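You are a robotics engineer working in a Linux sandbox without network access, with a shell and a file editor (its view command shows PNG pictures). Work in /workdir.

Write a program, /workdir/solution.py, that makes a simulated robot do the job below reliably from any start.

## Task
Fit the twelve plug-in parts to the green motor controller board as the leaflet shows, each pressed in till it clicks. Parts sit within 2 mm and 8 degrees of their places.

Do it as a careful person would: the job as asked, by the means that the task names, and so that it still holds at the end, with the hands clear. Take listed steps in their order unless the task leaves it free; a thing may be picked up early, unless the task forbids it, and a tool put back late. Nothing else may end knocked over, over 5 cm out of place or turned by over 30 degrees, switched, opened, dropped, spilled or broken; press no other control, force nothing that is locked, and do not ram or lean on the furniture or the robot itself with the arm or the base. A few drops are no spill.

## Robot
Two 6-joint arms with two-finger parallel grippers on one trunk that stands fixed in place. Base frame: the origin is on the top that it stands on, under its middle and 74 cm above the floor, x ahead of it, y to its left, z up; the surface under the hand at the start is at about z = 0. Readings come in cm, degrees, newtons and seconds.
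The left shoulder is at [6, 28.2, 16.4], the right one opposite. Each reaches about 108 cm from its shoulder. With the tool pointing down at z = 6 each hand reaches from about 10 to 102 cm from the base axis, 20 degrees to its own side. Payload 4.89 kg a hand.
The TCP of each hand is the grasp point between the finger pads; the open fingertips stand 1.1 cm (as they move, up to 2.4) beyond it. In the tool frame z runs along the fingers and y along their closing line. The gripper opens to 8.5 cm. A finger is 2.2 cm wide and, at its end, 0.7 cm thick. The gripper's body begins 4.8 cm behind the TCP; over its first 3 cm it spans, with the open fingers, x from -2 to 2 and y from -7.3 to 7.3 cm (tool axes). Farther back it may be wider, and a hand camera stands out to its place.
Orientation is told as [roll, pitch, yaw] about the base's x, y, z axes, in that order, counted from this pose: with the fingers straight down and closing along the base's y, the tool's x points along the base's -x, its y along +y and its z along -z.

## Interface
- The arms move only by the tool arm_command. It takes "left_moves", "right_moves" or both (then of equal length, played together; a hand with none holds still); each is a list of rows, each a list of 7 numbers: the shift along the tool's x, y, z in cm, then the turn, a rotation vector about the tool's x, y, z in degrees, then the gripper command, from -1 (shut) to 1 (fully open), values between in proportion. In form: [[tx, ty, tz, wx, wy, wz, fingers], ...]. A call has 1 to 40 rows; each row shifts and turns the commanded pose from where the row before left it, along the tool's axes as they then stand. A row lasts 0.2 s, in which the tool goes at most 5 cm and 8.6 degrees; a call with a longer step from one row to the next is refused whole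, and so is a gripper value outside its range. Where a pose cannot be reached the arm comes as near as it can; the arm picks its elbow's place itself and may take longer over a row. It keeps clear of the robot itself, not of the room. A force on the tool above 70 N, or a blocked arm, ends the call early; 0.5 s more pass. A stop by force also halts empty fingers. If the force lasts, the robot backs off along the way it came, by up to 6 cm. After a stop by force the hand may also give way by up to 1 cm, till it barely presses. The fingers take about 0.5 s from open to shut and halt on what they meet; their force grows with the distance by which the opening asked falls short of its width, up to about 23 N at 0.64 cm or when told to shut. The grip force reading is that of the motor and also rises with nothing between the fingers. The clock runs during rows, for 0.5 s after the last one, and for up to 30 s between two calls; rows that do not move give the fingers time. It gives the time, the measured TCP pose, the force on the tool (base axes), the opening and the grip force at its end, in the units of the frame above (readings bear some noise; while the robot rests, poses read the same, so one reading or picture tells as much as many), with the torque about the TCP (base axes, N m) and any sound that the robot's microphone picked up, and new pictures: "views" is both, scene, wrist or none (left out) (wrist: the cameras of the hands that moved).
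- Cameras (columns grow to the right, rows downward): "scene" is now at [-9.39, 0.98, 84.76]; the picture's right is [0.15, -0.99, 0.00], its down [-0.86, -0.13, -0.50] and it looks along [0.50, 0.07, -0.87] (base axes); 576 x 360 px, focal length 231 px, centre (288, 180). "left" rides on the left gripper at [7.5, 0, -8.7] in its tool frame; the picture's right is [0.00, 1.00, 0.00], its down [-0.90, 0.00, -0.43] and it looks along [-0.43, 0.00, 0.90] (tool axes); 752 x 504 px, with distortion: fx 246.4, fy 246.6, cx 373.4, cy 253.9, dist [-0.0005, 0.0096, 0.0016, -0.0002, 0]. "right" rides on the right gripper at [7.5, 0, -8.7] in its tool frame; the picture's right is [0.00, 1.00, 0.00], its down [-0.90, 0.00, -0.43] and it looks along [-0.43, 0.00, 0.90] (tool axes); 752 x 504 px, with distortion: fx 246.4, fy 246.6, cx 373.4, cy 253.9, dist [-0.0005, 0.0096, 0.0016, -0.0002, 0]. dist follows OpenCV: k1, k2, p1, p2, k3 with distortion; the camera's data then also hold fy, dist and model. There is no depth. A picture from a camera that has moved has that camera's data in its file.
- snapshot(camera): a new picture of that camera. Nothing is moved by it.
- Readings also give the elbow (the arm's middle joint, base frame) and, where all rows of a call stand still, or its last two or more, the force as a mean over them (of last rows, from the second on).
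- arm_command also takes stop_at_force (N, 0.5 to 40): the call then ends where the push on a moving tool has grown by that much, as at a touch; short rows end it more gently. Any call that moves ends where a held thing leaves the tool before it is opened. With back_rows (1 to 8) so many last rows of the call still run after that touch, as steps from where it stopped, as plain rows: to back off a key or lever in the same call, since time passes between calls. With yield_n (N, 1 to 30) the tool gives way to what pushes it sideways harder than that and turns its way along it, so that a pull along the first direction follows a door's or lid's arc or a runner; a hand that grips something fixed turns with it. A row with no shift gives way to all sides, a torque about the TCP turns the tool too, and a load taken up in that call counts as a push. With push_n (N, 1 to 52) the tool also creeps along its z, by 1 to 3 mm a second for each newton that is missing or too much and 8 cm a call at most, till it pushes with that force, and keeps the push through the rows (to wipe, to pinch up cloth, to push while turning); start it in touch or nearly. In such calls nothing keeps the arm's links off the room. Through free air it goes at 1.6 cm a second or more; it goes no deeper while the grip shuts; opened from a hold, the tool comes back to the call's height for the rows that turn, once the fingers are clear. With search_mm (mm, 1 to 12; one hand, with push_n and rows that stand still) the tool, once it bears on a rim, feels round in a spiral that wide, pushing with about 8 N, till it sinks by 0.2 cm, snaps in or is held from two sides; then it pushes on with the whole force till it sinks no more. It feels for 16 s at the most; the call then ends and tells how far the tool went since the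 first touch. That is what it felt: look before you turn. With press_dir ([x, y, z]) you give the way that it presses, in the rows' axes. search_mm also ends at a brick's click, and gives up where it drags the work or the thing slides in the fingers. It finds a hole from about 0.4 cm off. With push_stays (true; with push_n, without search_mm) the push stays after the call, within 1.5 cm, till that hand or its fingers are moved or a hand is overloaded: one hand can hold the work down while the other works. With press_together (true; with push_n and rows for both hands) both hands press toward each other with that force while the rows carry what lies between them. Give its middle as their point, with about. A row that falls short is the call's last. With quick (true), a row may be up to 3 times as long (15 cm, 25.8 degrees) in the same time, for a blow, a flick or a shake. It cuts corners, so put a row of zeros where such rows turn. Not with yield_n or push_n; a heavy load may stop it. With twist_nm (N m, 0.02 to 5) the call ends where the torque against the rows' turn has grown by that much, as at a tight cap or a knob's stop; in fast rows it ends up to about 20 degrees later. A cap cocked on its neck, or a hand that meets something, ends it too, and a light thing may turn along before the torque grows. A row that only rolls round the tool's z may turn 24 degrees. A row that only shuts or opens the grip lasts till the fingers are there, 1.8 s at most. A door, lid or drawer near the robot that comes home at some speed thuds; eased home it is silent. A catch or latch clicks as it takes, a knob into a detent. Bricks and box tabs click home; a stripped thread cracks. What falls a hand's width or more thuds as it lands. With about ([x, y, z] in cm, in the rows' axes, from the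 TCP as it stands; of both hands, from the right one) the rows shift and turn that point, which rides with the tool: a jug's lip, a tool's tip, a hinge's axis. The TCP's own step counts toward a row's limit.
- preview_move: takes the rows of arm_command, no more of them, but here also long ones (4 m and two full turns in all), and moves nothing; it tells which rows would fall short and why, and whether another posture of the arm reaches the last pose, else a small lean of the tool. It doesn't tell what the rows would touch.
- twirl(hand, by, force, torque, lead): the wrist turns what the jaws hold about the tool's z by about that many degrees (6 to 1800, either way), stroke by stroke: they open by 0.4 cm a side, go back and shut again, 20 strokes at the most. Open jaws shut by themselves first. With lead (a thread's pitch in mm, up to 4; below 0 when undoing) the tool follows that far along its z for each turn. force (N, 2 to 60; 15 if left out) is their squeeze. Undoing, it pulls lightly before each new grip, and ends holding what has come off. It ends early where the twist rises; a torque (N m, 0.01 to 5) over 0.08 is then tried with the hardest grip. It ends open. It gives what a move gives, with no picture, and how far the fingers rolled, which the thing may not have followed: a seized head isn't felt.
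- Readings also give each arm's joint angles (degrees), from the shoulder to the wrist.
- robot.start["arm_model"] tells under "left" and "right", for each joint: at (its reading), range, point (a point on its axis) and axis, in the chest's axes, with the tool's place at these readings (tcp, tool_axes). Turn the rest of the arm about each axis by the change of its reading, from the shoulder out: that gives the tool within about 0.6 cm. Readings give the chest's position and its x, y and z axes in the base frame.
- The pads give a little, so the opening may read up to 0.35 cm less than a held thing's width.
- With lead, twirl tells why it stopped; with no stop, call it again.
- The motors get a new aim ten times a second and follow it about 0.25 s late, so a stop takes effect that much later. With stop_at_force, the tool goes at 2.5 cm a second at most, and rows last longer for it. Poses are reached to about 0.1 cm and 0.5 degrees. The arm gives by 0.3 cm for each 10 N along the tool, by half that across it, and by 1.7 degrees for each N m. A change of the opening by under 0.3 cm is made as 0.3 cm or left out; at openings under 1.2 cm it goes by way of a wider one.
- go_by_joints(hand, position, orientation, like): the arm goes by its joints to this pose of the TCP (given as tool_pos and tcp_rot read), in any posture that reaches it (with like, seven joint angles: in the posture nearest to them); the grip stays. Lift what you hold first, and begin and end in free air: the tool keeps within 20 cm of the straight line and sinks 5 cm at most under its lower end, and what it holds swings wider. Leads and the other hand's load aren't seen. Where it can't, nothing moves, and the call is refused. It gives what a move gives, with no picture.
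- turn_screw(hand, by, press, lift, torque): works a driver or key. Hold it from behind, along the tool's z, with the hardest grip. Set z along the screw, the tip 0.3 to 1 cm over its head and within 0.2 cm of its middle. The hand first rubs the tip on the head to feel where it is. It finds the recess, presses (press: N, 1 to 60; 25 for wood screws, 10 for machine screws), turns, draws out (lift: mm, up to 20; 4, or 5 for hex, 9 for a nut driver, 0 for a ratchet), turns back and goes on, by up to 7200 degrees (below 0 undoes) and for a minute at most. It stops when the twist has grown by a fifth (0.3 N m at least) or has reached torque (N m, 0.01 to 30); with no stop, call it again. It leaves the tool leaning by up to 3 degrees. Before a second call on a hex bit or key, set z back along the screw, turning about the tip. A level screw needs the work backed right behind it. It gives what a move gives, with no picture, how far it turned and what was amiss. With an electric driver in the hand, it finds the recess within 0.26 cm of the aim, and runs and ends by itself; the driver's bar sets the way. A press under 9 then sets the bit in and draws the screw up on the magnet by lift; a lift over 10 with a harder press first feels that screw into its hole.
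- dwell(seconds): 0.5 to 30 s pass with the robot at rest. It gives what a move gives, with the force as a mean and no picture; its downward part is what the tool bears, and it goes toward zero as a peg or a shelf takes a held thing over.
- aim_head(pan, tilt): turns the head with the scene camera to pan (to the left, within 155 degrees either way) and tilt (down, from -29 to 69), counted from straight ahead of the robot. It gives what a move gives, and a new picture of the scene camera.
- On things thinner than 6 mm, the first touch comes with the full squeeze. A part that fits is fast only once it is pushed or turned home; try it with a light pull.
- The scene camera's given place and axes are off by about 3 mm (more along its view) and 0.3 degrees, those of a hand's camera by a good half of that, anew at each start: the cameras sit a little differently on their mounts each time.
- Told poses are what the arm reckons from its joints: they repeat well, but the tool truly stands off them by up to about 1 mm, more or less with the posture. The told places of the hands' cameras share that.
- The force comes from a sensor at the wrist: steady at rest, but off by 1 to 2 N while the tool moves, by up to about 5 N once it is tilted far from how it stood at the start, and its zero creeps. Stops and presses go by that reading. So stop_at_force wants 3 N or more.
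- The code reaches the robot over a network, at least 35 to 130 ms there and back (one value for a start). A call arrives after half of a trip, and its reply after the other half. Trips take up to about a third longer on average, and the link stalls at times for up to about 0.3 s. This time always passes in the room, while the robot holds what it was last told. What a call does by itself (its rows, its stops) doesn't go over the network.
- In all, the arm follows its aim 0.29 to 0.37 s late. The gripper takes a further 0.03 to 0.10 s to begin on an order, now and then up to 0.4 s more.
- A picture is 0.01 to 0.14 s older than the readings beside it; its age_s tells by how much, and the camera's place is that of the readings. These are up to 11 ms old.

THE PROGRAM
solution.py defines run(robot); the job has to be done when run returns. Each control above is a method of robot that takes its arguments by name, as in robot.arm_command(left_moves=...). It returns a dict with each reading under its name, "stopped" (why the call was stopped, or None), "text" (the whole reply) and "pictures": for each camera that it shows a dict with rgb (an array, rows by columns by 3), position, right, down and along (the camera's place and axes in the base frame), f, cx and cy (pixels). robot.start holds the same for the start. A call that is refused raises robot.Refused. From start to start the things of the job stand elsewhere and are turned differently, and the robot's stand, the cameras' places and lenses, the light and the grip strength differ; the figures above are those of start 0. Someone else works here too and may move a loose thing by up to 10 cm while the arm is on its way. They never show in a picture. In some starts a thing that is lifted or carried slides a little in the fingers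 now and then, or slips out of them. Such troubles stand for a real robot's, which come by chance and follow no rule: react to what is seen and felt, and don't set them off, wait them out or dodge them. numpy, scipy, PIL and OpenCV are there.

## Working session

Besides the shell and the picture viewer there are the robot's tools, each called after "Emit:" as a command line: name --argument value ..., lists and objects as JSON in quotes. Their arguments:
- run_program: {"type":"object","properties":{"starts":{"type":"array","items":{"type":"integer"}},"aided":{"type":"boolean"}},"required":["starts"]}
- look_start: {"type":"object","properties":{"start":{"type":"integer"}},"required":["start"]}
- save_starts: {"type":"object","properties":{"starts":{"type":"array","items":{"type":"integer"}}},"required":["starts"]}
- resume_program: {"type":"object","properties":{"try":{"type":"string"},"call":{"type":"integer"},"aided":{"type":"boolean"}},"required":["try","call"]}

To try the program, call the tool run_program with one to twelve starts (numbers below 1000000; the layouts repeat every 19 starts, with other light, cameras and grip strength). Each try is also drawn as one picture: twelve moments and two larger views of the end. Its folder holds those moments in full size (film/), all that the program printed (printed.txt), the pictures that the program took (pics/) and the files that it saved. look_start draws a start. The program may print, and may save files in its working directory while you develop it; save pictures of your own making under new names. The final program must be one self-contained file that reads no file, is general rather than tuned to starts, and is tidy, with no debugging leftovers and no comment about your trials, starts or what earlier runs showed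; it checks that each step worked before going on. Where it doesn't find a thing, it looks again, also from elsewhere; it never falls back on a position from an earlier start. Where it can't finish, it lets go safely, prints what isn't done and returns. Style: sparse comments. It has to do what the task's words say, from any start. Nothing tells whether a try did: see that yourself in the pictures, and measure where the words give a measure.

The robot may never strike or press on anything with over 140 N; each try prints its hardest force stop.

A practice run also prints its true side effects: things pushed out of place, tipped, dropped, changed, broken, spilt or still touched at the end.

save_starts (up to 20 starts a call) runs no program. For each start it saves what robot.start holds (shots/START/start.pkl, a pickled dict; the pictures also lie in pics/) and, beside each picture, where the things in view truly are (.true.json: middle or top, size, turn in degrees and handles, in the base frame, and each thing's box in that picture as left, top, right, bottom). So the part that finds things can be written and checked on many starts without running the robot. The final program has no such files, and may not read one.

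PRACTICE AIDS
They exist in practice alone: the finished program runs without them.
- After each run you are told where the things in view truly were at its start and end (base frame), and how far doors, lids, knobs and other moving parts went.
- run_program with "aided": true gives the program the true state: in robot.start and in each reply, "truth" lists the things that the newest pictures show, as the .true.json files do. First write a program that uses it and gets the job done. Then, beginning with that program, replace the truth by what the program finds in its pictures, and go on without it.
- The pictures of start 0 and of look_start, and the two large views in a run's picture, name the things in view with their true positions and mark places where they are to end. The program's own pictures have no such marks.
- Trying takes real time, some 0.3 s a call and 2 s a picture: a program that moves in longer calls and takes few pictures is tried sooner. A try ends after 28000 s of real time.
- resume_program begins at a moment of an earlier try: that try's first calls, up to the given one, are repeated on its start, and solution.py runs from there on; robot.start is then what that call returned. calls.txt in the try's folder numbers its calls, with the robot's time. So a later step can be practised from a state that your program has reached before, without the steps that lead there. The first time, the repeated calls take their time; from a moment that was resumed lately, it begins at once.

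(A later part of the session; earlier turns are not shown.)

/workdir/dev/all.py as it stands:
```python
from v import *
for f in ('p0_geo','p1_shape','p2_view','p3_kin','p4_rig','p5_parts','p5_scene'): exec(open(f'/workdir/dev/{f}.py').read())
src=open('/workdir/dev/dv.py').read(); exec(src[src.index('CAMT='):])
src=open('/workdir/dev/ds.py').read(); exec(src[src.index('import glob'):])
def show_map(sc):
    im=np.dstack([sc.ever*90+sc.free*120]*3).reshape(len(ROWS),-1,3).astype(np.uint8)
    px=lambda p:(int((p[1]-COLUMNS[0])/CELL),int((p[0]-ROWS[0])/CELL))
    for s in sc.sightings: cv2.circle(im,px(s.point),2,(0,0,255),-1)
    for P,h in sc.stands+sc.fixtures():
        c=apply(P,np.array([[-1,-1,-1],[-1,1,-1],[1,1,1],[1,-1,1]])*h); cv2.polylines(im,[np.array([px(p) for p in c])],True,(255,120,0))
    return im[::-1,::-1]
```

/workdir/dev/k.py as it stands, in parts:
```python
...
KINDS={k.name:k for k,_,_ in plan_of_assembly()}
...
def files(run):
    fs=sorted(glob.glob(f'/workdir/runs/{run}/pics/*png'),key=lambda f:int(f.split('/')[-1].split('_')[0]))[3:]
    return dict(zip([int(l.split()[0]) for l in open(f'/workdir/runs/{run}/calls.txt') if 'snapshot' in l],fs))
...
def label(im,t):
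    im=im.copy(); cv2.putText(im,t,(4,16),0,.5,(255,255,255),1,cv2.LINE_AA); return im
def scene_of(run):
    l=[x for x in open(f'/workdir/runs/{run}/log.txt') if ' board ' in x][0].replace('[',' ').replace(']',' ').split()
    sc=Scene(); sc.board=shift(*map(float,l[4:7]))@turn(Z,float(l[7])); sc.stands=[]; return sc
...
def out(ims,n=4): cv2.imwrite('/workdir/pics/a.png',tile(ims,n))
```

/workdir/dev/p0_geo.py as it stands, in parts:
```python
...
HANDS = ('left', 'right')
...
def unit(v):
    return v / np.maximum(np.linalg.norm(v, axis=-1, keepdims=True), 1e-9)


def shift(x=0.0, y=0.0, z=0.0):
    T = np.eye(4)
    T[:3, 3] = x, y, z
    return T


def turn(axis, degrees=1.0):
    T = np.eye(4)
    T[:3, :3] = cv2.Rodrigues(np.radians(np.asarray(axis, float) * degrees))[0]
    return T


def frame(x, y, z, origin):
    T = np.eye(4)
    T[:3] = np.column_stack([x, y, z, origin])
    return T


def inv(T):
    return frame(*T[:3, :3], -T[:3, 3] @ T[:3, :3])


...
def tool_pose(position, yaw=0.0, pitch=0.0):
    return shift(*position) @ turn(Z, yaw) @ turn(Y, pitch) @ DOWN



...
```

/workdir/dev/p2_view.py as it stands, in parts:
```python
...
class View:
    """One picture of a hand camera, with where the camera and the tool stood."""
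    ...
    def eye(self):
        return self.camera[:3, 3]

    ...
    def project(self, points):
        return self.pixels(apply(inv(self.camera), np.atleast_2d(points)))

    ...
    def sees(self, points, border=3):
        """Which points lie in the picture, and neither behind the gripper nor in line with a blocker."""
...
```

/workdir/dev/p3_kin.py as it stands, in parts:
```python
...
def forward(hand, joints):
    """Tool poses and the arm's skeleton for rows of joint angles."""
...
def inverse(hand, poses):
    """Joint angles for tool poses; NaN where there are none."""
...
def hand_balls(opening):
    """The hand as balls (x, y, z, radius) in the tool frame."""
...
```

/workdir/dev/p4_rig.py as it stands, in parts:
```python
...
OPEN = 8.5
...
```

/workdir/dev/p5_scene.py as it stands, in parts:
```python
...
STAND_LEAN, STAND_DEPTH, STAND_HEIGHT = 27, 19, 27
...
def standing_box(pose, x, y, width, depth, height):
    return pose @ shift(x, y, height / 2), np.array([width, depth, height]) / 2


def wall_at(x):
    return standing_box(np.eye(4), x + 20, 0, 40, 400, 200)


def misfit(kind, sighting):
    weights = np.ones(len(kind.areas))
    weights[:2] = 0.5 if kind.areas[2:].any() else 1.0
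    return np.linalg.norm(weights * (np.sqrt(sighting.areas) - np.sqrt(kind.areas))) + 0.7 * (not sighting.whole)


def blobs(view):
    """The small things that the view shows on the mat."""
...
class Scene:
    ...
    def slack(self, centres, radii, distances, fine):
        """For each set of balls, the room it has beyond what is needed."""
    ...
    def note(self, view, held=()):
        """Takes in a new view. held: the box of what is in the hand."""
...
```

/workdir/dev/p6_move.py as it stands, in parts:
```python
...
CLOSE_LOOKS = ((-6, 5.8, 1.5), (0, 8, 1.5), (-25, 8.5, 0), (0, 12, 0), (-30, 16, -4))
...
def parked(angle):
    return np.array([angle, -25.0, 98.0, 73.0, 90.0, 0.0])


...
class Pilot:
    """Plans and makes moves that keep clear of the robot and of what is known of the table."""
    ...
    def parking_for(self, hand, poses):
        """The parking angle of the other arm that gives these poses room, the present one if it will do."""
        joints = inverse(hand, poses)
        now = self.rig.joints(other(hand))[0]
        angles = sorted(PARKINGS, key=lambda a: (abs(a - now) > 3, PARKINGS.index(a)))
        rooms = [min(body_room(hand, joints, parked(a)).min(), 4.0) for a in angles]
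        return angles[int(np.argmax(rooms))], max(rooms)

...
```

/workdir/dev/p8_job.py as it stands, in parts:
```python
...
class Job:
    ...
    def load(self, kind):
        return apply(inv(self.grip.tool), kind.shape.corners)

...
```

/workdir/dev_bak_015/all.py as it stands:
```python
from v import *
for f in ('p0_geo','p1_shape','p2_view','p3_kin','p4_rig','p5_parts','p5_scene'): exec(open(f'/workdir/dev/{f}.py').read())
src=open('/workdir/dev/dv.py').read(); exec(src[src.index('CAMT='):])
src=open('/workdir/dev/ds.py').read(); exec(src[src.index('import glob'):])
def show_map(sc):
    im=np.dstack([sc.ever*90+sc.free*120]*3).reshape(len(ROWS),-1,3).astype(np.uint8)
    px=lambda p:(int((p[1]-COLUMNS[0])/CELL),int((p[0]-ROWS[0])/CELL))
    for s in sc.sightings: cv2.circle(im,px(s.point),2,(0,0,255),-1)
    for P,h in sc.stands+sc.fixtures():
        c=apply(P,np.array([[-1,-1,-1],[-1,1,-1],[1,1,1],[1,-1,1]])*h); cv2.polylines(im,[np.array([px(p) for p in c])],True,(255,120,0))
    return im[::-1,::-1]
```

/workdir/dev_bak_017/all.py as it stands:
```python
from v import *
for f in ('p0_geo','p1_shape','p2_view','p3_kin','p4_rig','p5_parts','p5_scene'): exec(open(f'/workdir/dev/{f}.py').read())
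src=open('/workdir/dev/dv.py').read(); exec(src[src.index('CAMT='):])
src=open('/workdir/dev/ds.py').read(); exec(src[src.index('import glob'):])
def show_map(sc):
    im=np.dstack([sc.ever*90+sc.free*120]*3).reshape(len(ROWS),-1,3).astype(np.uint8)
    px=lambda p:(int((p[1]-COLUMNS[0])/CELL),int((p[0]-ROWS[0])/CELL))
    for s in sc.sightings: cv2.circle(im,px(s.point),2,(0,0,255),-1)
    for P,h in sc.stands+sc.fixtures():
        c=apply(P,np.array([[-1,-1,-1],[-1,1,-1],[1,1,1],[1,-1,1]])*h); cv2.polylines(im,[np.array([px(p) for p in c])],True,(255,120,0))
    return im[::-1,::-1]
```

Emit:
run_program --starts '[17,18,19,20,21,22,23,24]'

```text
start 17: the program ran to its end; ended at 2200 s after 1387 calls; force stops 0; side effects: none; picture: runs/019_start17/film.png
truly, at the start (base frame, cm): green terminal block middle [22.9, 9.0, 0.7], turned 15.0 degrees; orange terminal block middle [49.3, 33.4, 0.7], turned -46.0 degrees; grey terminal block middle [48.4, 26.1, 0.7], turned -101.0 degrees; pink fuse middle [36.0, 26.8, 0.7], turned -116.0 degrees; yellow fuse middle [44.8, -15.2, 0.7], turned -75.0 degrees; white relay middle [14.6, 10.8, 1.1], turned 131.0 degrees; white relay middle [30.8, -15.7, 1.1], turned 154.0 degrees; purple motor driver middle [22.2, 18.5, 1.1], turned -103.0 degrees; purple motor driver middle [43.2, 27.4, 1.1], turned 74.0 degrees; blue processor module middle [49.1, -22.1, 0.8], turned 172.0 degrees; red display module middle [19.2, 25.4, 0.9], turned 175.0 degrees; black knob middle [40.2, -8.5, 0.9], turned -64.0 degrees; leaflet middle [64.2, 7.6, 13.3], turned -89.0 degrees
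truly, at the end (base frame, cm): green terminal block middle [43.4, 17.8, 3.5], turned -89.0 degrees; orange terminal block middle [43.4, 13.0, 3.5], turned -90.0 degrees; grey terminal block middle [43.4, 9.0, 3.5], turned -90.0 degrees; pink fuse middle [43.4, 4.8, 3.5], turned 90.0 degrees; yellow fuse middle [43.4, 1.0, 3.5], turned 90.0 degrees; white relay middle [38.6, 5.4, 4.1], turned 90.0 degrees; white relay middle [38.6, 1.0, 4.1], turned -90.0 degrees; purple motor driver middle [38.6, 19.0, 3.5], turned -90.0 degrees; purple motor driver middle [38.6, 15.0, 3.5], turned -90.0 degrees; blue processor module middle [38.4, 10.4, 3.2], turned -90.0 degrees; red display module middle [33.2, 15.6, 3.3], turned -90.0 degrees; black knob middle [33.0, 6.6, 3.9], turned -65.0 degrees; teal lithium cell middle [28.8, -60.2, 1.3], turned -90.0 degrees; teal lithium cell middle [28.8, -55.8, 1.3], turned -90.0 degrees; cream cell rest middle [28.8, -58.0, 0.5], turned -90.0 degrees; white key board middle [36.8, -69.5, 1.3], turned -93.0 degrees
470 !the right arm stopped: stopped in row 16 (right hand): the held t | 675 !the left arm stopped: stopped in row 6 (left hand): the held thin | 729 !the right arm stopped: stopped in row 11 (right hand): the held t | 1230 !the right arm stopped: stopped in row 5 (right hand): the held t | 1387 All twelve parts are fitted.

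start 18: the program ran to its end; ended at 1714 s after 1154 calls; force stops 0; side effects: none; picture: runs/019_start18/film.png
truly, at the start (base frame, cm): green terminal block middle [45.9, -11.6, 0.7], turned -178.0 degrees; orange terminal block middle [50.0, 27.4, 0.7], turned -11.0 degrees; grey terminal block middle [50.1, 12.9, 0.7], turned 110.0 degrees; yellow fuse middle [40.6, -9.6, 0.7], turned 111.0 degrees; white relay middle [19.0, 7.8, 1.1], turned 53.0 degrees; white relay middle [25.0, -8.1, 1.1], turned 130.0 degrees; purple motor driver middle [21.5, 16.7, 1.1], turned 126.0 degrees; purple motor driver middle [25.2, 4.3, 1.1], turned -26.0 degrees; blue processor module middle [24.3, -20.2, 0.8], turned 164.0 degrees; red display module middle [55.8, 35.6, 0.9], turned -7.0 degrees; black knob middle [52.5, -15.5, 0.9], turned -176.0 degrees; leaflet middle [64.6, 10.3, 13.3], turned -90.0 degrees; orange grip cover middle [47.8, -57.0, 1.0], turned -93.0 degrees
truly, at the end (base frame, cm): green terminal block middle [43.4, 17.8, 3.5], turned -90.0 degrees; orange terminal block middle [43.4, 13.0, 3.5], turned -90.0 degrees; grey terminal block middle [43.4, 9.0, 3.5], turned -90.0 degrees; pink fuse middle [43.4, 4.8, 3.5], turned -90.0 degrees; yellow fuse middle [43.4, 1.0, 3.5], turned -90.0 degrees; white relay middle [38.6, 1.0, 4.1], turned -90.0 degrees; white relay middle [38.6, 5.4, 4.1], turned -90.0 degrees; purple motor driver middle [38.6, 19.0, 3.5], turned -90.0 degrees; purple motor driver middle [38.6, 15.0, 3.5], turned -90.0 degrees; blue processor module middle [38.4, 10.4, 3.2], turned -90.0 degrees; red display module middle [33.2, 15.6, 3.3], turned -90.0 degrees; black knob middle [33.0, 6.6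, 3.9], turned -165.0 degrees; teal lithium cell middle [28.8, -60.2, 1.3], turned -90.0 degrees; teal lithium cell middle [28.8, -55.8, 1.3], turned -90.0 degrees; cream cell rest middle [28.8, -58.0, 0.5], turned -90.0 degrees; white key board middle [36.8, -69.5, 1.3], turned -93.0 degrees
1154 All twelve parts are fitted.

start 19: the program ran to its end; ended at 2133 s after 1377 calls; force stops 0; side effects: none; picture: runs/019_start19/film.png
truly, at the start (base frame, cm): green terminal block middle [50.9, 3.6, 0.7], turned 44.0 degrees; orange terminal block middle [44.2, 28.6, 0.7], turned -98.0 degrees; white relay middle [48.3, 19.9, 1.1], turned -148.0 degrees; white relay middle [24.3, -6.0, 1.1], turned 97.0 degrees; purple motor driver middle [20.2, -22.4, 1.1], turned 134.0 degrees; purple motor driver middle [23.4, 35.5, 1.1], turned 108.0 degrees; blue processor module middle [47.0, -33.9, 0.8], turned 17.0 degrees; red display module middle [35.8, 24.9, 0.9], turned 78.0 degrees; black knob middle [25.7, -28.1, 0.9], turned 109.0 degrees; leaflet middle [64.5, 3.2, 13.3], turned -91.0 degrees
truly, at the end (base frame, cm): green terminal block middle [43.4, 7.8, 3.5], turned -90.0 degrees; orange terminal block middle [43.4, 3.0, 3.5], turned -90.0 degrees; grey terminal block middle [43.4, -1.0, 3.5], turned -90.0 degrees; pink fuse middle [43.4, -5.2, 3.5], turned -90.0 degrees; yellow fuse middle [43.4, -9.0, 3.5], turned -90.0 degrees; white relay middle [38.6, -9.0, 4.1], turned 90.0 degrees; white relay middle [38.6, -4.6, 4.1], turned -90.0 degrees; purple motor driver middle [38.6, 5.0, 3.5], turned -90.0 degrees; purple motor driver middle [38.6, 9.0, 3.5], turned -90.0 degrees; blue processor module middle [38.4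, 0.4, 3.2], turned -91.0 degrees; red display module middle [33.2, 5.6, 3.3], turned -90.0 degrees; black knob middle [33.0, -3.4, 3.9], turned 103.0 degrees; teal lithium cell middle [28.8, -65.8, 1.3], turned -90.0 degrees; teal lithium cell middle [28.8, -70.2, 1.3], turned -90.0 degrees; cream cell rest middle [28.8, -68.0, 0.5], turned -90.0 degrees; orange grip cover middle [47.8, -67.0, 1.0], turned -93.0 degrees
463 !the right arm stopped: stopped in row 12 (right hand): the held t | 887 !the left arm stopped: stopped in row 8 (left hand): the held thin | 996 !the right arm stopped: stopped in row 7 (right hand): the held th | 1226 !the left arm stopped: stopped in row 5 (left hand): the held thi | 1377 All twelve parts are fitted.

start 20: the program ran to its end; ended at 1807 s after 1123 calls; force stops 0; side effects: none; picture: runs/019_start20/film.png
truly, at the start (base frame, cm): orange terminal block middle [19.8, 17.2, 0.7], turned 1.0 degrees; grey terminal block middle [24.1, 31.4, 0.7], turned -47.0 degrees; pink fuse middle [34.9, -4.4, 0.7], turned -165.0 degrees; yellow fuse middle [36.2, -44.0, 0.7], turned -56.0 degrees; white relay middle [38.4, 22.8, 1.1], turned 173.0 degrees; white relay middle [4.9, -14.1, 1.1], turned 14.0 degrees; purple motor driver middle [34.6, -32.9, 1.1], turned 150.0 degrees; purple motor driver middle [30.1, 8.4, 1.1], turned -29.0 degrees; blue processor module middle [24.6, -35.8, 0.8], turned -50.0 degrees; red display module middle [8.5, 7.3, 0.9], turned 161.0 degrees; black knob middle [-0.8, -27.2, 0.9], turned -113.0 degrees; leaflet middle [49.8, -16.2, 13.3], turned -91.0 degrees; orange grip cover middle [32.8, -77.0, 1.0], turned -93.0 degrees
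truly, at the end (base frame, cm): green terminal block middle [28.4, -2.2, 3.5], turned -89.0 degrees; orange terminal block middle [28.4, -7.0, 3.5], turned -90.0 degrees; grey terminal block middle [28.4, -11.0, 3.5], turned -90.0 degrees; pink fuse middle [28.4, -15.2, 3.5], turned 90.0 degrees; yellow fuse middle [28.4, -19.0, 3.5], turned -90.0 degrees; white relay middle [23.6, -19.0, 4.1], turned 90.0 degrees; white relay middle [23.6, -14.6, 4.1], turned -90.0 degrees; purple motor driver middle [23.6, -1.0, 3.5], turned -90.0 degrees; purple motor driver middle [23.6, -5.0, 3.5], turned -90.0 degrees; blue processor module middle [23.4, -9.6, 3.2], turned -90.0 degrees; red display module middle [18.2, -4.4, 3.3], turned -90.0 degrees; black knob middle [18.0, -13.4, 3.9], turned -108.0 degrees; orange grip cover middle [32.8, -77.0, 1.0], turned -93.0 degrees
1123 All twelve parts are fitted.

start 21: the program ran to its end; ended at 1996 s after 1288 calls; force stops 0; side effects: none; picture: runs/019_start21/film.png
truly, at the start (base frame, cm): green terminal block middle [51.1, 14.7, 0.7], turned 58.0 degrees; orange terminal block middle [35.2, 24.8, 0.7], turned 122.0 degrees; grey terminal block middle [21.5, 7.6, 0.7], turned 68.0 degrees; pink fuse middle [44.8, 37.3, 0.7], turned 91.0 degrees; yellow fuse middle [24.2, 12.3, 0.7], turned -108.0 degrees; white relay middle [39.1, 39.5, 1.1], turned -19.0 degrees; white relay middle [50.3, -8.6, 1.1], turned -101.0 degrees; purple motor driver middle [28.4, -18.6, 1.1], turned 84.0 degrees; purple motor driver middle [40.0, 26.5, 1.1], turned -39.0 degrees; blue processor module middle [41.1, -19.5, 0.8], turned -14.0 degrees; red display module middle [55.3, 38.4, 0.9], turned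 -124.0 degrees; black knob middle [40.3, -26.9, 0.9], turned 175.0 degrees; leaflet middle [64.7, 4.6, 13.3], turned -91.0 degrees
truly, at the end (base frame, cm): green terminal block middle [43.4, 12.8, 3.5], turned -90.0 degrees; orange terminal block middle [43.4, 8.0, 3.5], turned -90.0 degrees; grey terminal block middle [43.4, 4.0, 3.5], turned -90.0 degrees; pink fuse middle [43.4, -0.2, 3.5], turned 90.0 degrees; yellow fuse middle [43.4, -4.0, 3.5], turned 90.0 degrees; white relay middle [38.6, 0.4, 4.1], turned -90.0 degrees; white relay middle [38.6, -4.0, 4.1], turned 90.0 degrees; purple motor driver middle [38.6, 10.0, 3.5], turned -90.0 degrees; purple motor driver middle [38.6, 14.0, 3.5], turned -90.0 degrees; blue processor module middle [38.4, 5.4, 3.2], turned -90.0 degrees; red display module middle [33.2, 10.6, 3.3], turned -90.0 degrees; black knob middle [33.0, 1.6, 3.9], turned 171.0 degrees; teal lithium cell middle [28.8, -60.8, 1.3], turned -90.0 degrees; teal lithium cell middle [28.8, -65.2, 1.3], turned -90.0 degrees; cream cell rest middle [28.8, -63.0, 0.5], turned -90.0 degrees; orange grip cover middle [47.8, -62.0, 1.0], turned -93.0 degrees
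1088 !lost relay | 1288 All twelve parts are fitted.

start 22: the program ran to its end; ended at 1783 s after 1190 calls; force stops 0; side effects: none; picture: runs/019_start22/film.png
truly, at the start (base frame, cm): green terminal block middle [38.4, -15.7, 0.7], turned 20.0 degrees; orange terminal block middle [50.1, 11.3, 0.7], turned 25.0 degrees; grey terminal block middle [37.2, 50.4, 0.7], turned -136.0 degrees; yellow fuse middle [50.4, -7.7, 0.7], turned -89.0 degrees; white relay middle [18.5, 13.6, 1.1], turned -43.0 degrees; white relay middle [27.2, -23.8, 1.1], turned 68.0 degrees; purple motor driver middle [48.6, -12.3, 1.1], turned 58.0 degrees; purple motor driver middle [19.6, 34.3, 1.1], turned -74.0 degrees; blue processor module middle [40.7, -27.9, 0.8], turned -32.0 degrees; red display module middle [18.3, -3.3, 0.9], turned -65.0 degrees; black knob middle [41.6, -8.8, 0.9], turned -149.0 degrees; leaflet middle [63.9, 10.0, 13.3], turned -90.0 degrees; orange grip cover middle [47.8, -57.0, 1.0], turned -93.0 degrees; green main board middle [47.8, -68.0, 0.4], turned -86.0 degrees
truly, at the end (base frame, cm): green terminal block middle [43.4, 17.8, 3.5], turned -89.0 degrees; orange terminal block middle [43.4, 13.0, 3.5], turned -90.0 degrees; grey terminal block middle [43.4, 9.0, 3.5], turned -90.0 degrees; pink fuse middle [43.4, 4.8, 3.5], turned -90.0 degrees; yellow fuse middle [43.4, 1.0, 3.5], turned 90.0 degrees; white relay middle [38.6, 1.0, 4.1], turned 90.0 degrees; white relay middle [38.6, 5.4, 4.1], turned -90.0 degrees; purple motor driver middle [38.6, 15.0, 3.5], turned -90.0 degrees; purple motor driver middle [38.6, 19.0, 3.5], turned -90.0 degrees; blue processor module middle [38.4, 10.4, 3.2],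 turned -90.0 degrees; red display module middle [33.2, 15.6, 3.3], turned -90.0 degrees; black knob middle [33.0, 6.6, 3.9], turned -163.0 degrees; teal lithium cell middle [28.8, -60.2, 1.3], turned -90.0 degrees; teal lithium cell middle [28.8, -55.8, 1.3], turned -90.0 degrees; cream cell rest middle [28.8, -58.0, 0.5], turned -90.0 degrees; white key board middle [36.8, -69.5, 1.3], turned -93.0 degrees
215 !the left arm stopped: stopped in row 13 (left hand): the held thi | 262 !the left arm stopped: stopped in row 5 (left hand): the held thin | 1190 All twelve parts are fitted.

start 23: the program ran to its end; ended at 2177 s after 1495 calls; force stops 0; side effects: none; picture: runs/019_start23/film.png
truly, at the start (base frame, cm): green terminal block middle [43.8, -2.6, 0.7], turned -64.0 degrees; orange terminal block middle [26.1, 28.7, 0.7], turned -67.0 degrees; grey terminal block middle [41.5, 26.8, 0.7], turned 115.0 degrees; yellow fuse middle [45.8, -27.5, 0.7], turned 20.0 degrees; white relay middle [20.0, 8.8, 1.1], turned 136.0 degrees; white relay middle [16.1, 1.8, 1.1], turned 98.0 degrees; purple motor driver middle [14.2, -30.5, 1.1], turned 175.0 degrees; purple motor driver middle [19.4, 17.4, 1.1], turned 92.0 degrees; blue processor module middle [18.6, -18.9, 0.8], turned -37.0 degrees; red display module middle [9.6, 21.9, 0.9], turned 3.0 degrees; black knob middle [26.3, -13.8, 0.9], turned 133.0 degrees; leaflet middle [58.5, 6.9, 13.3], turned -94.0 degrees
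truly, at the end (base frame, cm): green terminal block middle [38.4, 12.8, 3.5], turned -90.0 degrees; orange terminal block middle [38.4, 8.0, 3.5], turned -90.0 degrees; grey terminal block middle [38.4, 4.0, 3.5], turned -90.0 degrees; white relay middle [33.6, -4.0, 4.1], turned 90.0 degrees; white relay middle [33.6, 0.4, 4.1], turned 90.0 degrees; purple motor driver middle [33.6, 14.0, 3.5], turned -90.0 degrees; purple motor driver middle [33.6, 10.0, 3.5], turned -90.0 degrees; blue processor module middle [33.4, 5.4, 3.2], turned -90.0 degrees; red display module middle [28.2, 10.6, 3.3], turned -90.0 degrees; black knob middle [28.0, 1.6, 3.9], turned 138.0 degrees; teal lithium cell middle [23.8, -60.8, 1.3], turned -90.0 degrees; teal lithium cell middle [23.8, -65.2, 1.3], turned -90.0 degrees; orange grip cover middle [42.8, -62.0, 1.0], turned -93.0 degrees; cream cell rest middle [23.8, -63.0, 0.5], turned -90.0 degrees; white key board middle [31.8, -74.5, 1.3], turned -93.0 degrees; green main board middle [42.8, -73.0, 0.4], turned -86.0 degrees
677 !lost pink fuse | 819 !lost pink fuse | 961 !lost pink fuse | 1495 Not fitted: pink fuse

start 24: the program ran to its end; ended at 1927 s after 1189 calls; force stops 0; side effects: none; picture: runs/019_start24/film.png
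truly, at the start (base frame, cm): green terminal block middle [22.4, -18.6, 0.7], turned 141.0 degrees; orange terminal block middle [56.3, 27.0, 0.7], turned 28.0 degrees; pink fuse middle [51.0, 9.2, 0.7], turned 85.0 degrees; yellow fuse middle [50.4, -17.0, 0.7], turned -67.0 degrees; white relay middle [26.3, -7.1, 1.1], turned -61.0 degrees; white relay middle [50.7, -12.1, 1.1], turned -25.0 degrees; purple motor driver middle [38.5, -42.0, 1.1], turned -58.0 degrees; purple motor driver middle [41.0, 12.4, 1.1], turned 14.0 degrees; blue processor module middle [37.9, -27.0, 0.8], turned -133.0 degrees; red display module middle [17.0, -0.5, 0.9], turned 112.0 degrees; black knob middle [50.3, -30.9, 0.9], turned 37.0 degrees; leaflet middle [64.6, -8.4, 13.3], turned -89.0 degrees; orange grip cover middle [47.8, -72.0, 1.0], turned -93.0 degrees
truly, at the end (base frame, cm): green terminal block middle [43.4, 2.8, 3.5], turned -89.0 degrees; orange terminal block middle [43.4, -2.0, 3.5], turned -90.0 degrees; grey terminal block middle [43.4, -6.0, 3.5], turned -90.0 degrees; pink fuse middle [43.4, -10.2, 3.5], turned -90.0 degrees; yellow fuse middle [43.4, -14.0, 3.5], turned 90.0 degrees; white relay middle [38.6, -14.0, 4.1], turned 90.0 degrees; white relay middle [38.6, -9.6, 4.1], turned 90.0 degrees; purple motor driver middle [38.6, 4.0, 3.5], turned -90.0 degrees; purple motor driver middle [38.6, 0.0, 3.5], turned -90.0 degrees; blue processor module middle [38.4, -4.6, 3.2], turned -91.0 degrees; red display module middle [33.2, 0.6, 3.3], turned -91.0 degrees; black knob middle [33.0, -8.4, 3.9], turned 48.0 degrees; teal lithium cell middle [28.8, -70.8, 1.3], turned -90.0 degrees; teal lithium cell middle [28.8, -75.2, 1.3], turned -90.0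 degrees; cream cell rest middle [28.8, -73.0, 0.5], turned -90.0 degrees
1189 All twelve parts are fitted.
```

```bash
cd /workdir; python - <<'E'
import json,glob
for f in sorted(glob.glob('shots/4/pics/*.true.json')):
    for t in json.load(open(f)):
        if 'pink' in t['name']: print(f,t)
E
grep -A8 "pink fuse" runs/015_start4/log.txt | head -8 | cut -c1-150; awk '$1>=500 && $1<=965' runs/019_start23/log.txt | cut -c1-150 | head -50; echo;  awk '$1>=880 && $1<=1130' runs/019_start21/log.txt | cut -c1-150 | head -50
```

```text
515 pink fuse 824.1
546   strays [1238]
553   snatch left [31.9 20.4  3.2] 2.7 of [31.7 19.5  3.2] [1.8 4.2 6.4]
559 !the pink fuse did not come away
565   look left [18.2 41.3  1. ] up [-0.  1.  0.] margin 0.4 [0.86]
569   look left [18.2 41.5  0.6] up [-0.  1. -0.] margin 1.0 [0.83, 0.93]
579   pick right tilt 35 w 2.19 to [-0.  1.  0.] share 0.63 support 0.43 gap [0.05 0.38]
586   held [ 0.04 -0.01  0.01 -0.01 -0.13  0.01] 0.49 | [ 0.37 -0.02  0.02 -0.12 -0.25  0.15] 0.98
503   pick right tilt 0 w 1.29 to None share 0.85 support 0.52 gap [0.05 0.19]
510   held [ 0.02  0.03  0.01  0.07  0.17 -0.02] 0.3
514   held [ 0.07  0.04  0.02 -0.04 -0.83  0.12] 0.42
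514   seat [-0.05  0.04 -0.01 -0.   -0.01 -0.02] 0.72
524   held [ 0.06  0.04  0.01  0.   -0.85  0.07] 0.43
524   seat [-0.06  0.04  0.02  0.01 -0.02 -0.03] 0.71
526   ready [-0.04  0.04  1.29]
527   in [-0.04  0.02  0.42] 
528    press: stopped in row 8 (right hand): it sank and bears again, or is held from two sides; the commanded pose is now the measured one [0.5 0.3 1
528   pressed [ 0.04 -0.03 -0.02]
552   seated [-0.03 -0.02 -0.07] 1.8 support 0.41 share 0.77
552 pink fuse 864.6
677 !lost pink fuse
696   stray depth 0.0
819 !lost pink fuse
838   stray depth 0.0
961 !lost pink fuse
961 processor module 1397.2
965   look right [ 18.5 -19.2   1. ] up [0. 0. 1.] margin 10.5 [0.85]

884   held [-0.02 -0.04 -0.02 -0.04 -0.79  0.02] 0.5
889   held [-0.03 -0.07 -0.01 -0.06 -0.91 -0.05] 0.53
892   put [38.44 37.84  1.76] tilt 44 dz 0.09
899   look left [38.5 36.9  1. ] up [ 0. -0.  1.] margin 2.3 [0.87]
903   look left [38.4 37.8  1.7] up [ 0. -0.  1.] margin 12.7 [0.86, 0.75]
910   pick left tilt 0 w 2.11 to None share 0.64 support 0.45 gap [0.03 0.29]
917   held [-0.03 -0.04  0.04 -0.2  -1.89  0.05] 0.46
921   held [-0.06 -0.06  0.01 -0.23  0.09  0.05] 0.55
921   seat [ 0.02 -0.04  0.02 -0.04 -0.02 -0.02] 0.49
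925   held [-0.06 -0.04  0.01 -0.18  0.08  0.03] 0.53
925   seat [ 0.02 -0.05  0.02 -0.04  0.   -0.  ] 0.49
927   ready [0.   0.01 1.27]
928   in [0.03 0.04 0.17] 
929    press: stopped in row 8 (left hand): it sank and bears again, or is held from two sides; the commanded pose is now the measured one [1.  0.4 1.
929   pressed [ 0.02  0.05 -0.03]
951   seated [-0.01 -0.05  0.09] 0.9 support 0.54 share 0.56
951 relay 1491.4
955   look right [50.3 -8.2  1. ] up [-0.  1.  0.] margin 3.3 [0.69]
959   look right [50.3 -8.6  1.1] up [-0.  1.  0.] margin 11.3 [0.69, 0.82]
966   pick right tilt 35 w 2.8 to [ 0. -0.  1.] share 0.98 support 0.63 gap [0.05 0.03]
973   held [ 0.05  0.05  0.01  0.   -0.63  0.08] 0.52
978   held [-0.01  0.03  0.02 -0.01 -0.93  0.01] 0.52
981   put [ 46.29 -15.86   1.74] tilt 54 dz 0.08
988   look right [ 46.5 -14.6   1. ] up [-0.  0.  1.] margin 1.5 [0.42]
1004   look right [ 40.3 -26.8   1. ] up [ 1. -0.  0.] margin 0.4 [-0.03]
1060   look left [ 7.4 -6.2  1. ] up [ 0.  0. -1.] margin 0.0 [0.57]
1068   look left [ 8.6 -5.8  1.7] up [-0.  0. -1.] margin 0.3 [0.54, -0.95]
1088 !lost relay
1109   stray depth 0.0
1113   look right [ 46.3 -17.2   1. ] up [0. 0. 1.] margin 5.0 [0.43]
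1117   look right [ 46.3 -15.9   1.7] up [ 0. -0.  1.] margin 12.9 [0.43, 0.88]
1124   pick right tilt 0 w 2.11 to None share 0.9 support 0.64 gap [0.02 0.18]Traceback (most recent call last):
  File "<stdin>", line 4, in <module>
TypeError: string indices must be integers, not 'str'
```

```bash
cd /workdir; grep -h -A5 "^[0-9]* pink fuse" runs/014_start*/log.txt runs/015_start4/log.txt | head -0; awk '$1>=440 && $1<=516' runs/015_start4/log.txt | cut -c1-150 | grep "look\|fuse"; python - <<'E'
import json,glob
for f in sorted(glob.glob('shots/4/pics/*.true.json')):
    d=json.load(open(f))
    for t in d['things']:
        if 'pink' in t['name']: print(f,t)
E
ls runs/019_start23/pics | head -30 | tr '\n' ' '; grep "foot\|board" runs/019_start23/log.txt | cut -c1-200
```

```text
466   look right [ 39.7 -28.2   1. ] up [ 0. -0.  1.] margin 0.9 [0.89]
470   look right [ 39.4 -28.    1.1] up [0. 0. 1.] margin 1.9 [0.89, 0.88]
515 pink fuse 824.1
000_left.json 000_left.png 000_right.json 000_right.png 000_scene.json 000_scene.png 012_left.json 012_left.png 017_left.json 017_left.png 022_left.json 022_left.png 028_left.json 028_left.png 035_right.json 035_right.png 040_right.json 040_right.png 045_right.json 045_right.png 051_right.json 051_right.png 056_right.json 056_right.png 061_right.json 061_right.png 066_right.json 066_right.png 071_right.json 071_right.png 42 foot 48.9 [(-130, -71), (-14, 28), (66, 130)]
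84 board 10 0.54 [32.88  4.94 -0.01] -90.09 [[-0.03, 0.05, -0.51, -0.17, 0.09, 0.14], [0.11, 0.05, 0.04, -0.05, -0.05, -0.04]]
```

View /workdir/runs/019_start23/film.png

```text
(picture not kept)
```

```bash
cd /workdir/dev; cat > t8.py <<'E'
from k import *
fs=files('019_start23'); ns=sorted(fs)[:8]
out([label(cv2.resize(cv2.imread(fs[n]),None,fx=.66,fy=.66,interpolation=cv2.INTER_AREA),str(n)) for n in ns[:6]],3)
E
python t8.py; awk '$1>=540 && $1<=640' ../runs/015_start4/log.txt | cut -c1-130 | grep "look\|put\|!"
```

```text
559 !the pink fuse did not come away
565   look left [18.2 41.3  1. ] up [-0.  1.  0.] margin 0.4 [0.86]
569   look left [18.2 41.5  0.6] up [-0.  1. -0.] margin 1.0 [0.83, 0.93]
594   put [24.3  26.48  0.62] tilt 35 dz -0.03
604   look right [24.  26.6  1. ] up [0. 1. 0.] margin 0.5 [0.83]
608   look right [24.  26.7  0.6] up [0. 1. 0.] margin 1.3 [0.84, 0.81]
632   put [30.74 25.26  1.05] tilt 44 dz -0.05
639   look left [30.7 25.2  1. ] up [ 0. -0.  1.] margin 0.8 [0.73]
```

View /workdir/pics/a.png

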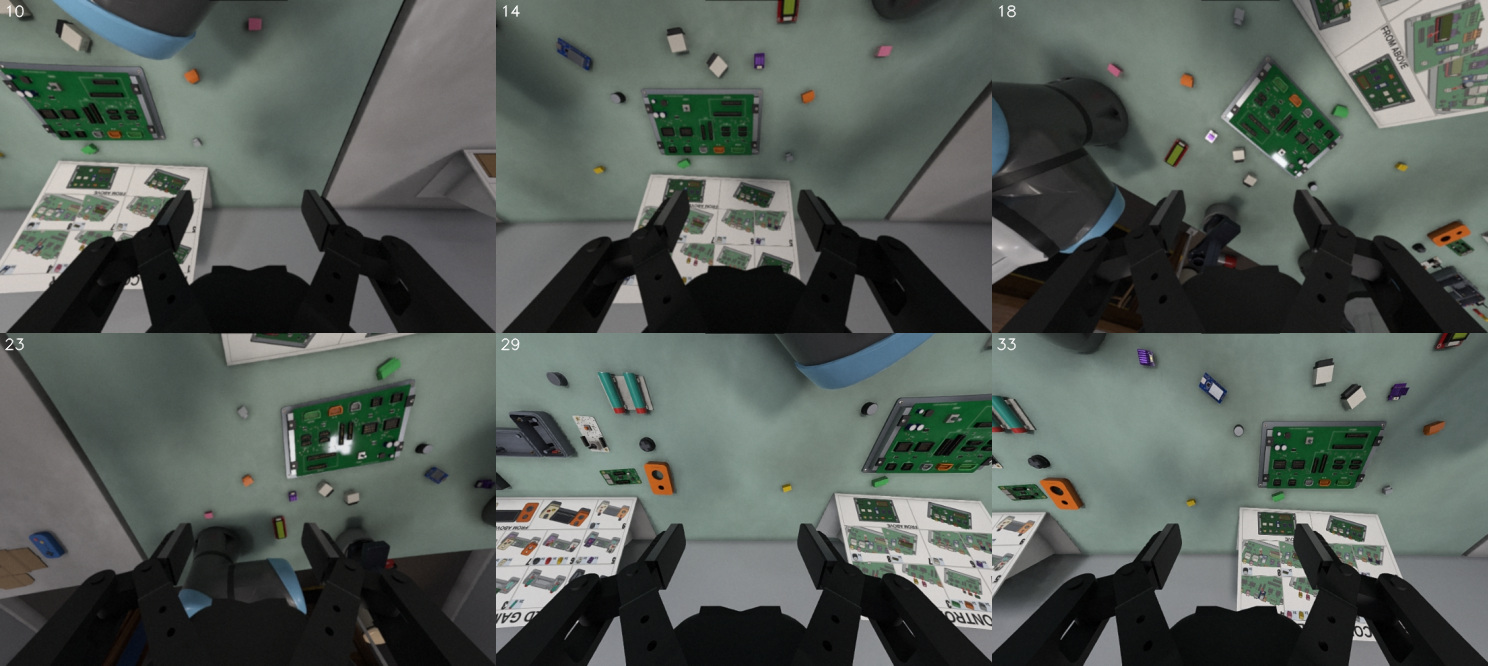

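```bash
cd /workdir/dev; cat all.py | head -30; cat > t8.py <<'E'
from k import *
import json
run='019_start23'
fs=files(run); ns=sorted(fs)
sc=scene_of(run)
def vw(n):
    f=fs[n]; d=json.load(open(f[:-4]+'.json')); d['rgb']=cv2.imread(f)[:,:,::-1]
    cam=frame(d['right'],d['down'],d['along'],d['position'])
    T=np.eye(4); c=frame((0,1,0),unit(np.array((-.9,0,-.43))),unit(np.array((-.43,0,.9))),(7.5,0,-8.7)); T=cam@inv(c)
    return View(d,T,8.5,np.eye(4))
for n in ns[:4]+[n for n in ns if 552<n<620]:
    v=vw(n); sc.note(v)
    p=np.array([18.2,41.4,.8])
    if not v.sees(p)[0]: continue
    u=v.project(p)[0].round().astype(int)
    print(n,v.rgb[u[1],u[0]],[(s.point.round(1),s.areas.round(1),round(s.distance),s.whole,round(misfit(KINDS['pink fuse'],s),2)) for s in blobs(v) if np.linalg.norm(s.point-p)<3])
E
python t8.py
```

```text
from v import *
for f in ('p0_geo','p1_shape','p2_view','p3_kin','p4_rig','p5_parts','p5_scene'): exec(open(f'/workdir/dev/{f}.py').read())
src=open('/workdir/dev/dv.py').read(); exec(src[src.index('CAMT='):])
src=open('/workdir/dev/ds.py').read(); exec(src[src.index('import glob'):])
def show_map(sc):
    im=np.dstack([sc.ever*90+sc.free*120]*3).reshape(len(ROWS),-1,3).astype(np.uint8)
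    px=lambda p:(int((p[1]-COLUMNS[0])/CELL),int((p[0]-ROWS[0])/CELL))
    for s in sc.sightings: cv2.circle(im,px(s.point),2,(0,0,255),-1)
    for P,h in sc.stands+sc.fixtures():
        c=apply(P,np.array([[-1,-1,-1],[-1,1,-1],[1,1,1],[1,-1,1]])*h); cv2.polylines(im,[np.array([px(p) for p in c])],True,(255,120,0))
    return im[::-1,::-1]
10 [108.  53.  71.] [(array([18.3, 41.4,  1. ]), array([0.7, 0.1, 0. , 3.7, 0. , 0. , 0. , 0. , 0. , 0. ]), 38, True, np.float64(0.47))]
14 [174.  98. 124.] [(array([18.3, 40.8,  1. ]), array([1.3, 0. , 0. , 3.1, 0. , 0. , 0. , 0. , 0. , 0. ]), 47, True, np.float64(0.65))]
18 [181.  97. 125.] [(array([18.1, 40.9,  1. ]), array([1.2, 0. , 0. , 3.5, 0. , 0. , 0. , 0. , 0. , 0. ]), 48, True, np.float64(0.6))]
23 [161.  85. 111.] [(array([17.9, 41.2,  1. ]), array([1.2, 0. , 0. , 3.7, 0. , 0. , 0. , 0. , 0. , 0. ]), 47, True, np.float64(0.57))]
560 [157.  81. 108.] [(array([18.1, 41.4,  1. ]), array([0.3, 0. , 0. , 3.6, 0. , 0. , 0. , 0. , 0. , 0. ]), 24, True, np.float64(0.34))]
566 [184.  97. 126.] [(array([18. , 41.3,  1. ]), array([1.1, 0. , 0. , 3.1, 0. , 0. , 0. , 0. , 0. , 0. ]), 26, True, np.float64(0.65))]
574 [104.  50.  69.] [(array([18.6, 41.6,  1. ]), array([0.3, 0. , 0. , 4.3, 0. , 0. , 0. , 0. , 0. , 0. ]), 27, False, np.float64(0.98))]
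```

```bash
cd /workdir/dev; sed -n 552,570p ../runs/019_start23/calls.txt | tr '\n' ';'; ls; cat > mk.py <<'E'
from k import *
for f in ('p6_move','p7_grasp','p8_job'): exec(open(f'/workdir/dev/{f}.py').read())
class FakeRig(Rig):
    def __init__(s):
        s.q={h:parked(-60) for h in HANDS}; s.aim={h:forward(h,s.q[h])[0][0] for h in HANDS}; s.asked={h:OPEN for h in HANDS}; s.log=[]
    def joints(s,h): return inverse(h,s.aim[h])[0]
    def tool(s,h): return s.aim[h]
    def opening(s,h): return s.asked[h]
    def allows(s,h,p): return True
    def move(s,h,p,**k): s.aim[h]=p[-1]; s.log.append((h,len(p),p[-1][:3,3].round(1)))
    def fingers(s,h,o): s.asked[h]=o
def stands(sc,foot,spans):
    sc.stands=[wall_at(foot+STAND_DEPTH)]; L=STAND_HEIGHT/math.cos(math.radians(STAND_LEAN))
    for lo,hi in spans: sc.stands.append(standing_box(shift(foot,(lo+hi)/2)@turn(Y,STAND_LEAN),9,0,18,hi-lo,L))
    sc.stands_seen=True
E
cat > t8.py <<'E'
from mk import *
sc=scene_of('019_start23'); stands(sc,48.9,[(-130,-71),(-14,28),(66,130)])
rig=FakeRig(); P=Pilot(rig,sc)
point=np.array([18.2,41.3,1.])
poses = [shift(point[0], point[1], point[2] - 1 + height) @ turn(Z, yaw) @ tool_pose((past, 0, 0), 0, pitch) for pitch, height, past in CLOSE_LOOKS for yaw in range(-180, 180, 20)]
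for h in HANDS:
    s=P.slack(h,poses,hand_balls(OPEN)); print(h); print(s.reshape(5,18).round(1).clip(-9,9))
    print(np.array([P.parking_for(h,[p])[1] for p in poses]).reshape(5,18).round(1).clip(-9,9))
E
python t8.py
```

```text
552 864.6 s snapshot;553 865.0 s preview_move;554 868.3 s arm_command;555 868.8 s preview_move;556 871.6 s arm_command;557 871.7 s preview_move;558 880.1 s arm_command;559 881.2 s dwell;560 881.3 s snapshot;561 881.5 s preview_move;562 890.0 s arm_command;563 890.0 s preview_move;564 894.0 s arm_command;565 895.1 s dwell;566 895.1 s snapshot;567 895.4 s preview_move;568 898.5 s arm_command;569 899.5 s dwell;570 899.6 s snapshot;B4.pkl
all.py
ba.py
bfit.py
build.py
cal.pkl
cal.py
col.pkl
col.py
colfit.py
colfit2.py
d1.py
ds.py
dv.py
e1.py
e2.py
e3.py
e4.py
e5.py
e6.py
e7.py
e8.py
ed.py
held.pkl
inst_display.pkl
inst_driver.pkl
inst_green.pkl
inst_grey.pkl
inst_knob.pkl
inst_orange.pkl
inst_pink.pkl
inst_processor.pkl
inst_relay.pkl
inst_yellow.pkl
k.py
lay.py
lib0.py
lint.py
mk.py
p0_geo.py
p1_shape.py
p2_view.py
p3_kin.py
p4_rig.py
p5_parts.py
p5_scene.py
p6_move.py
p7_grasp.py
p8_job.py
p9_dev.py
pfit.py
rec.pkl
sol_014.py
t.py
t10.py
t11.py
t2.py
t3.py
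t4.py
t5.py
t6.py
t7.py
t8.py
t9.py
v.py
x1.py
left
[[-9.  -9.  -9.  -9.  -9.  -9.  -9.  -9.  -9.  -9.  -9.  -9.  -9.  -9.
  -9.  -9.  -9.  -9. ]
 [-9.  -9.  -9.  -9.  -9.  -9.  -9.  -9.  -9.  -9.  -9.  -9.  -9.  -9.
  -9.  -9.  -9.  -9. ]
 [-2.7 -3.2 -5.2 -7.7 -9.  -9.  -9.  -9.  -9.  -9.  -9.  -9.  -9.  -4.7
  -3.8 -3.3 -2.9 -2.6]
 [-9.  -9.  -9.  -9.  -9.  -9.  -9.  -9.  -9.  -9.  -9.  -9.  -9.  -9.
  -9.  -9.  -9.  -9. ]
 [ 2.1  1.1 -0.9 -3.6 -7.1 -9.  -8.1 -9.  -9.  -9.  -9.  -9.  -5.5 -3.7
  -1.8 -0.1  1.2  2. ]]
[[-9.  -9.  -9.  -9.  -9.  -9.  -9.  -9.  -9.  -9.  -9.  -9.  -9.  -9.
  -9.  -9.  -9.  -9. ]
 [-9.  -9.  -9.  -9.  -9.  -9.  -9.  -9.  -9.  -9.  -9.  -9.  -9.  -9.
  -9.  -9.  -9.  -9. ]
 [-1.5 -2.  -4.  -6.5 -9.  -9.  -9.  -9.  -9.  -9.  -9.  -9.  -9.  -3.5
  -2.6 -2.1 -1.7 -1.4]
 [-9.  -9.  -9.  -9.  -9.  -9.  -9.  -9.  -9.  -9.  -9.  -9.  -9.  -9.
  -9.  -9.  -9.  -9. ]
 [ 3.3  2.3  0.3 -2.4 -5.9 -9.  -6.9 -9.  -9.  -9.  -9.  -9.  -4.3 -2.5
  -0.6  1.1  2.4  3.2]]
right
[[ 2.2  2.1  1.9  1.7 -0.3  1.4  1.4  1.4  1.4  1.5  1.7  1.8  2.   2.1
   2.3  2.4  2.4  2.3]
 [ 1.6  1.9  2.2  2.5 -0.1  2.8  2.9  2.9  2.7  2.5  2.3  2.   1.7  1.5
   1.3  1.2  1.3  1.4]
 [ 5.6  4.1 -9.  -9.  -9.  -9.  -9.  -4.2 -2.8 -0.8  1.   2.5  3.9  5.1
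   6.1  6.7  6.8  6.5]
 [ 2.3  2.3  2.3  2.3 -0.2  2.3  2.3  2.3  2.3  2.3  2.3  2.3  2.3  2.3
   2.3  2.3  2.3  2.3]
 [ 7.8 -9.  -9.  -9.  -9.  -9.  -9.  -9.  -5.8 -0.2  3.5  6.2  8.1  9.
   9.   9.   9.   9. ]]
[[-2.3 -1.8 -2.2 -3.3 -3.5 -2.7 -1.3 -2.2 -4.4 -5.1 -3.8 -1.4 -1.8 -3.
  -3.5 -3.  -1.7 -2.1]
 [-3.2 -2.7 -2.8 -3.5 -3.5 -2.8 -2.2 -1.7 -3.4 -4.  -3.  -2.6 -2.6 -2.9
  -3.6 -3.3 -2.4 -2.8]
 [ 0.3  0.6 -9.  -9.  -9.  -9.  -9.  -3.  -6.4 -8.9 -5.1 -2.8 -3.6 -3.5
  -2.4 -0.8  1.   0.8]
 [-1.4 -1.5 -1.2 -2.6 -3.5 -3.9 -3.1 -3.1 -2.4 -3.1 -3.3 -2.9 -2.6 -3.5
  -3.6 -2.3 -2.1 -1.9]
 [ 2.8 -9.  -9.  -9.  -9.  -9.  -9.  -9.  -4.6 -4.9 -5.7 -5.3 -3.9 -1.6
   0.9  3.3  4.   4. ]]
```

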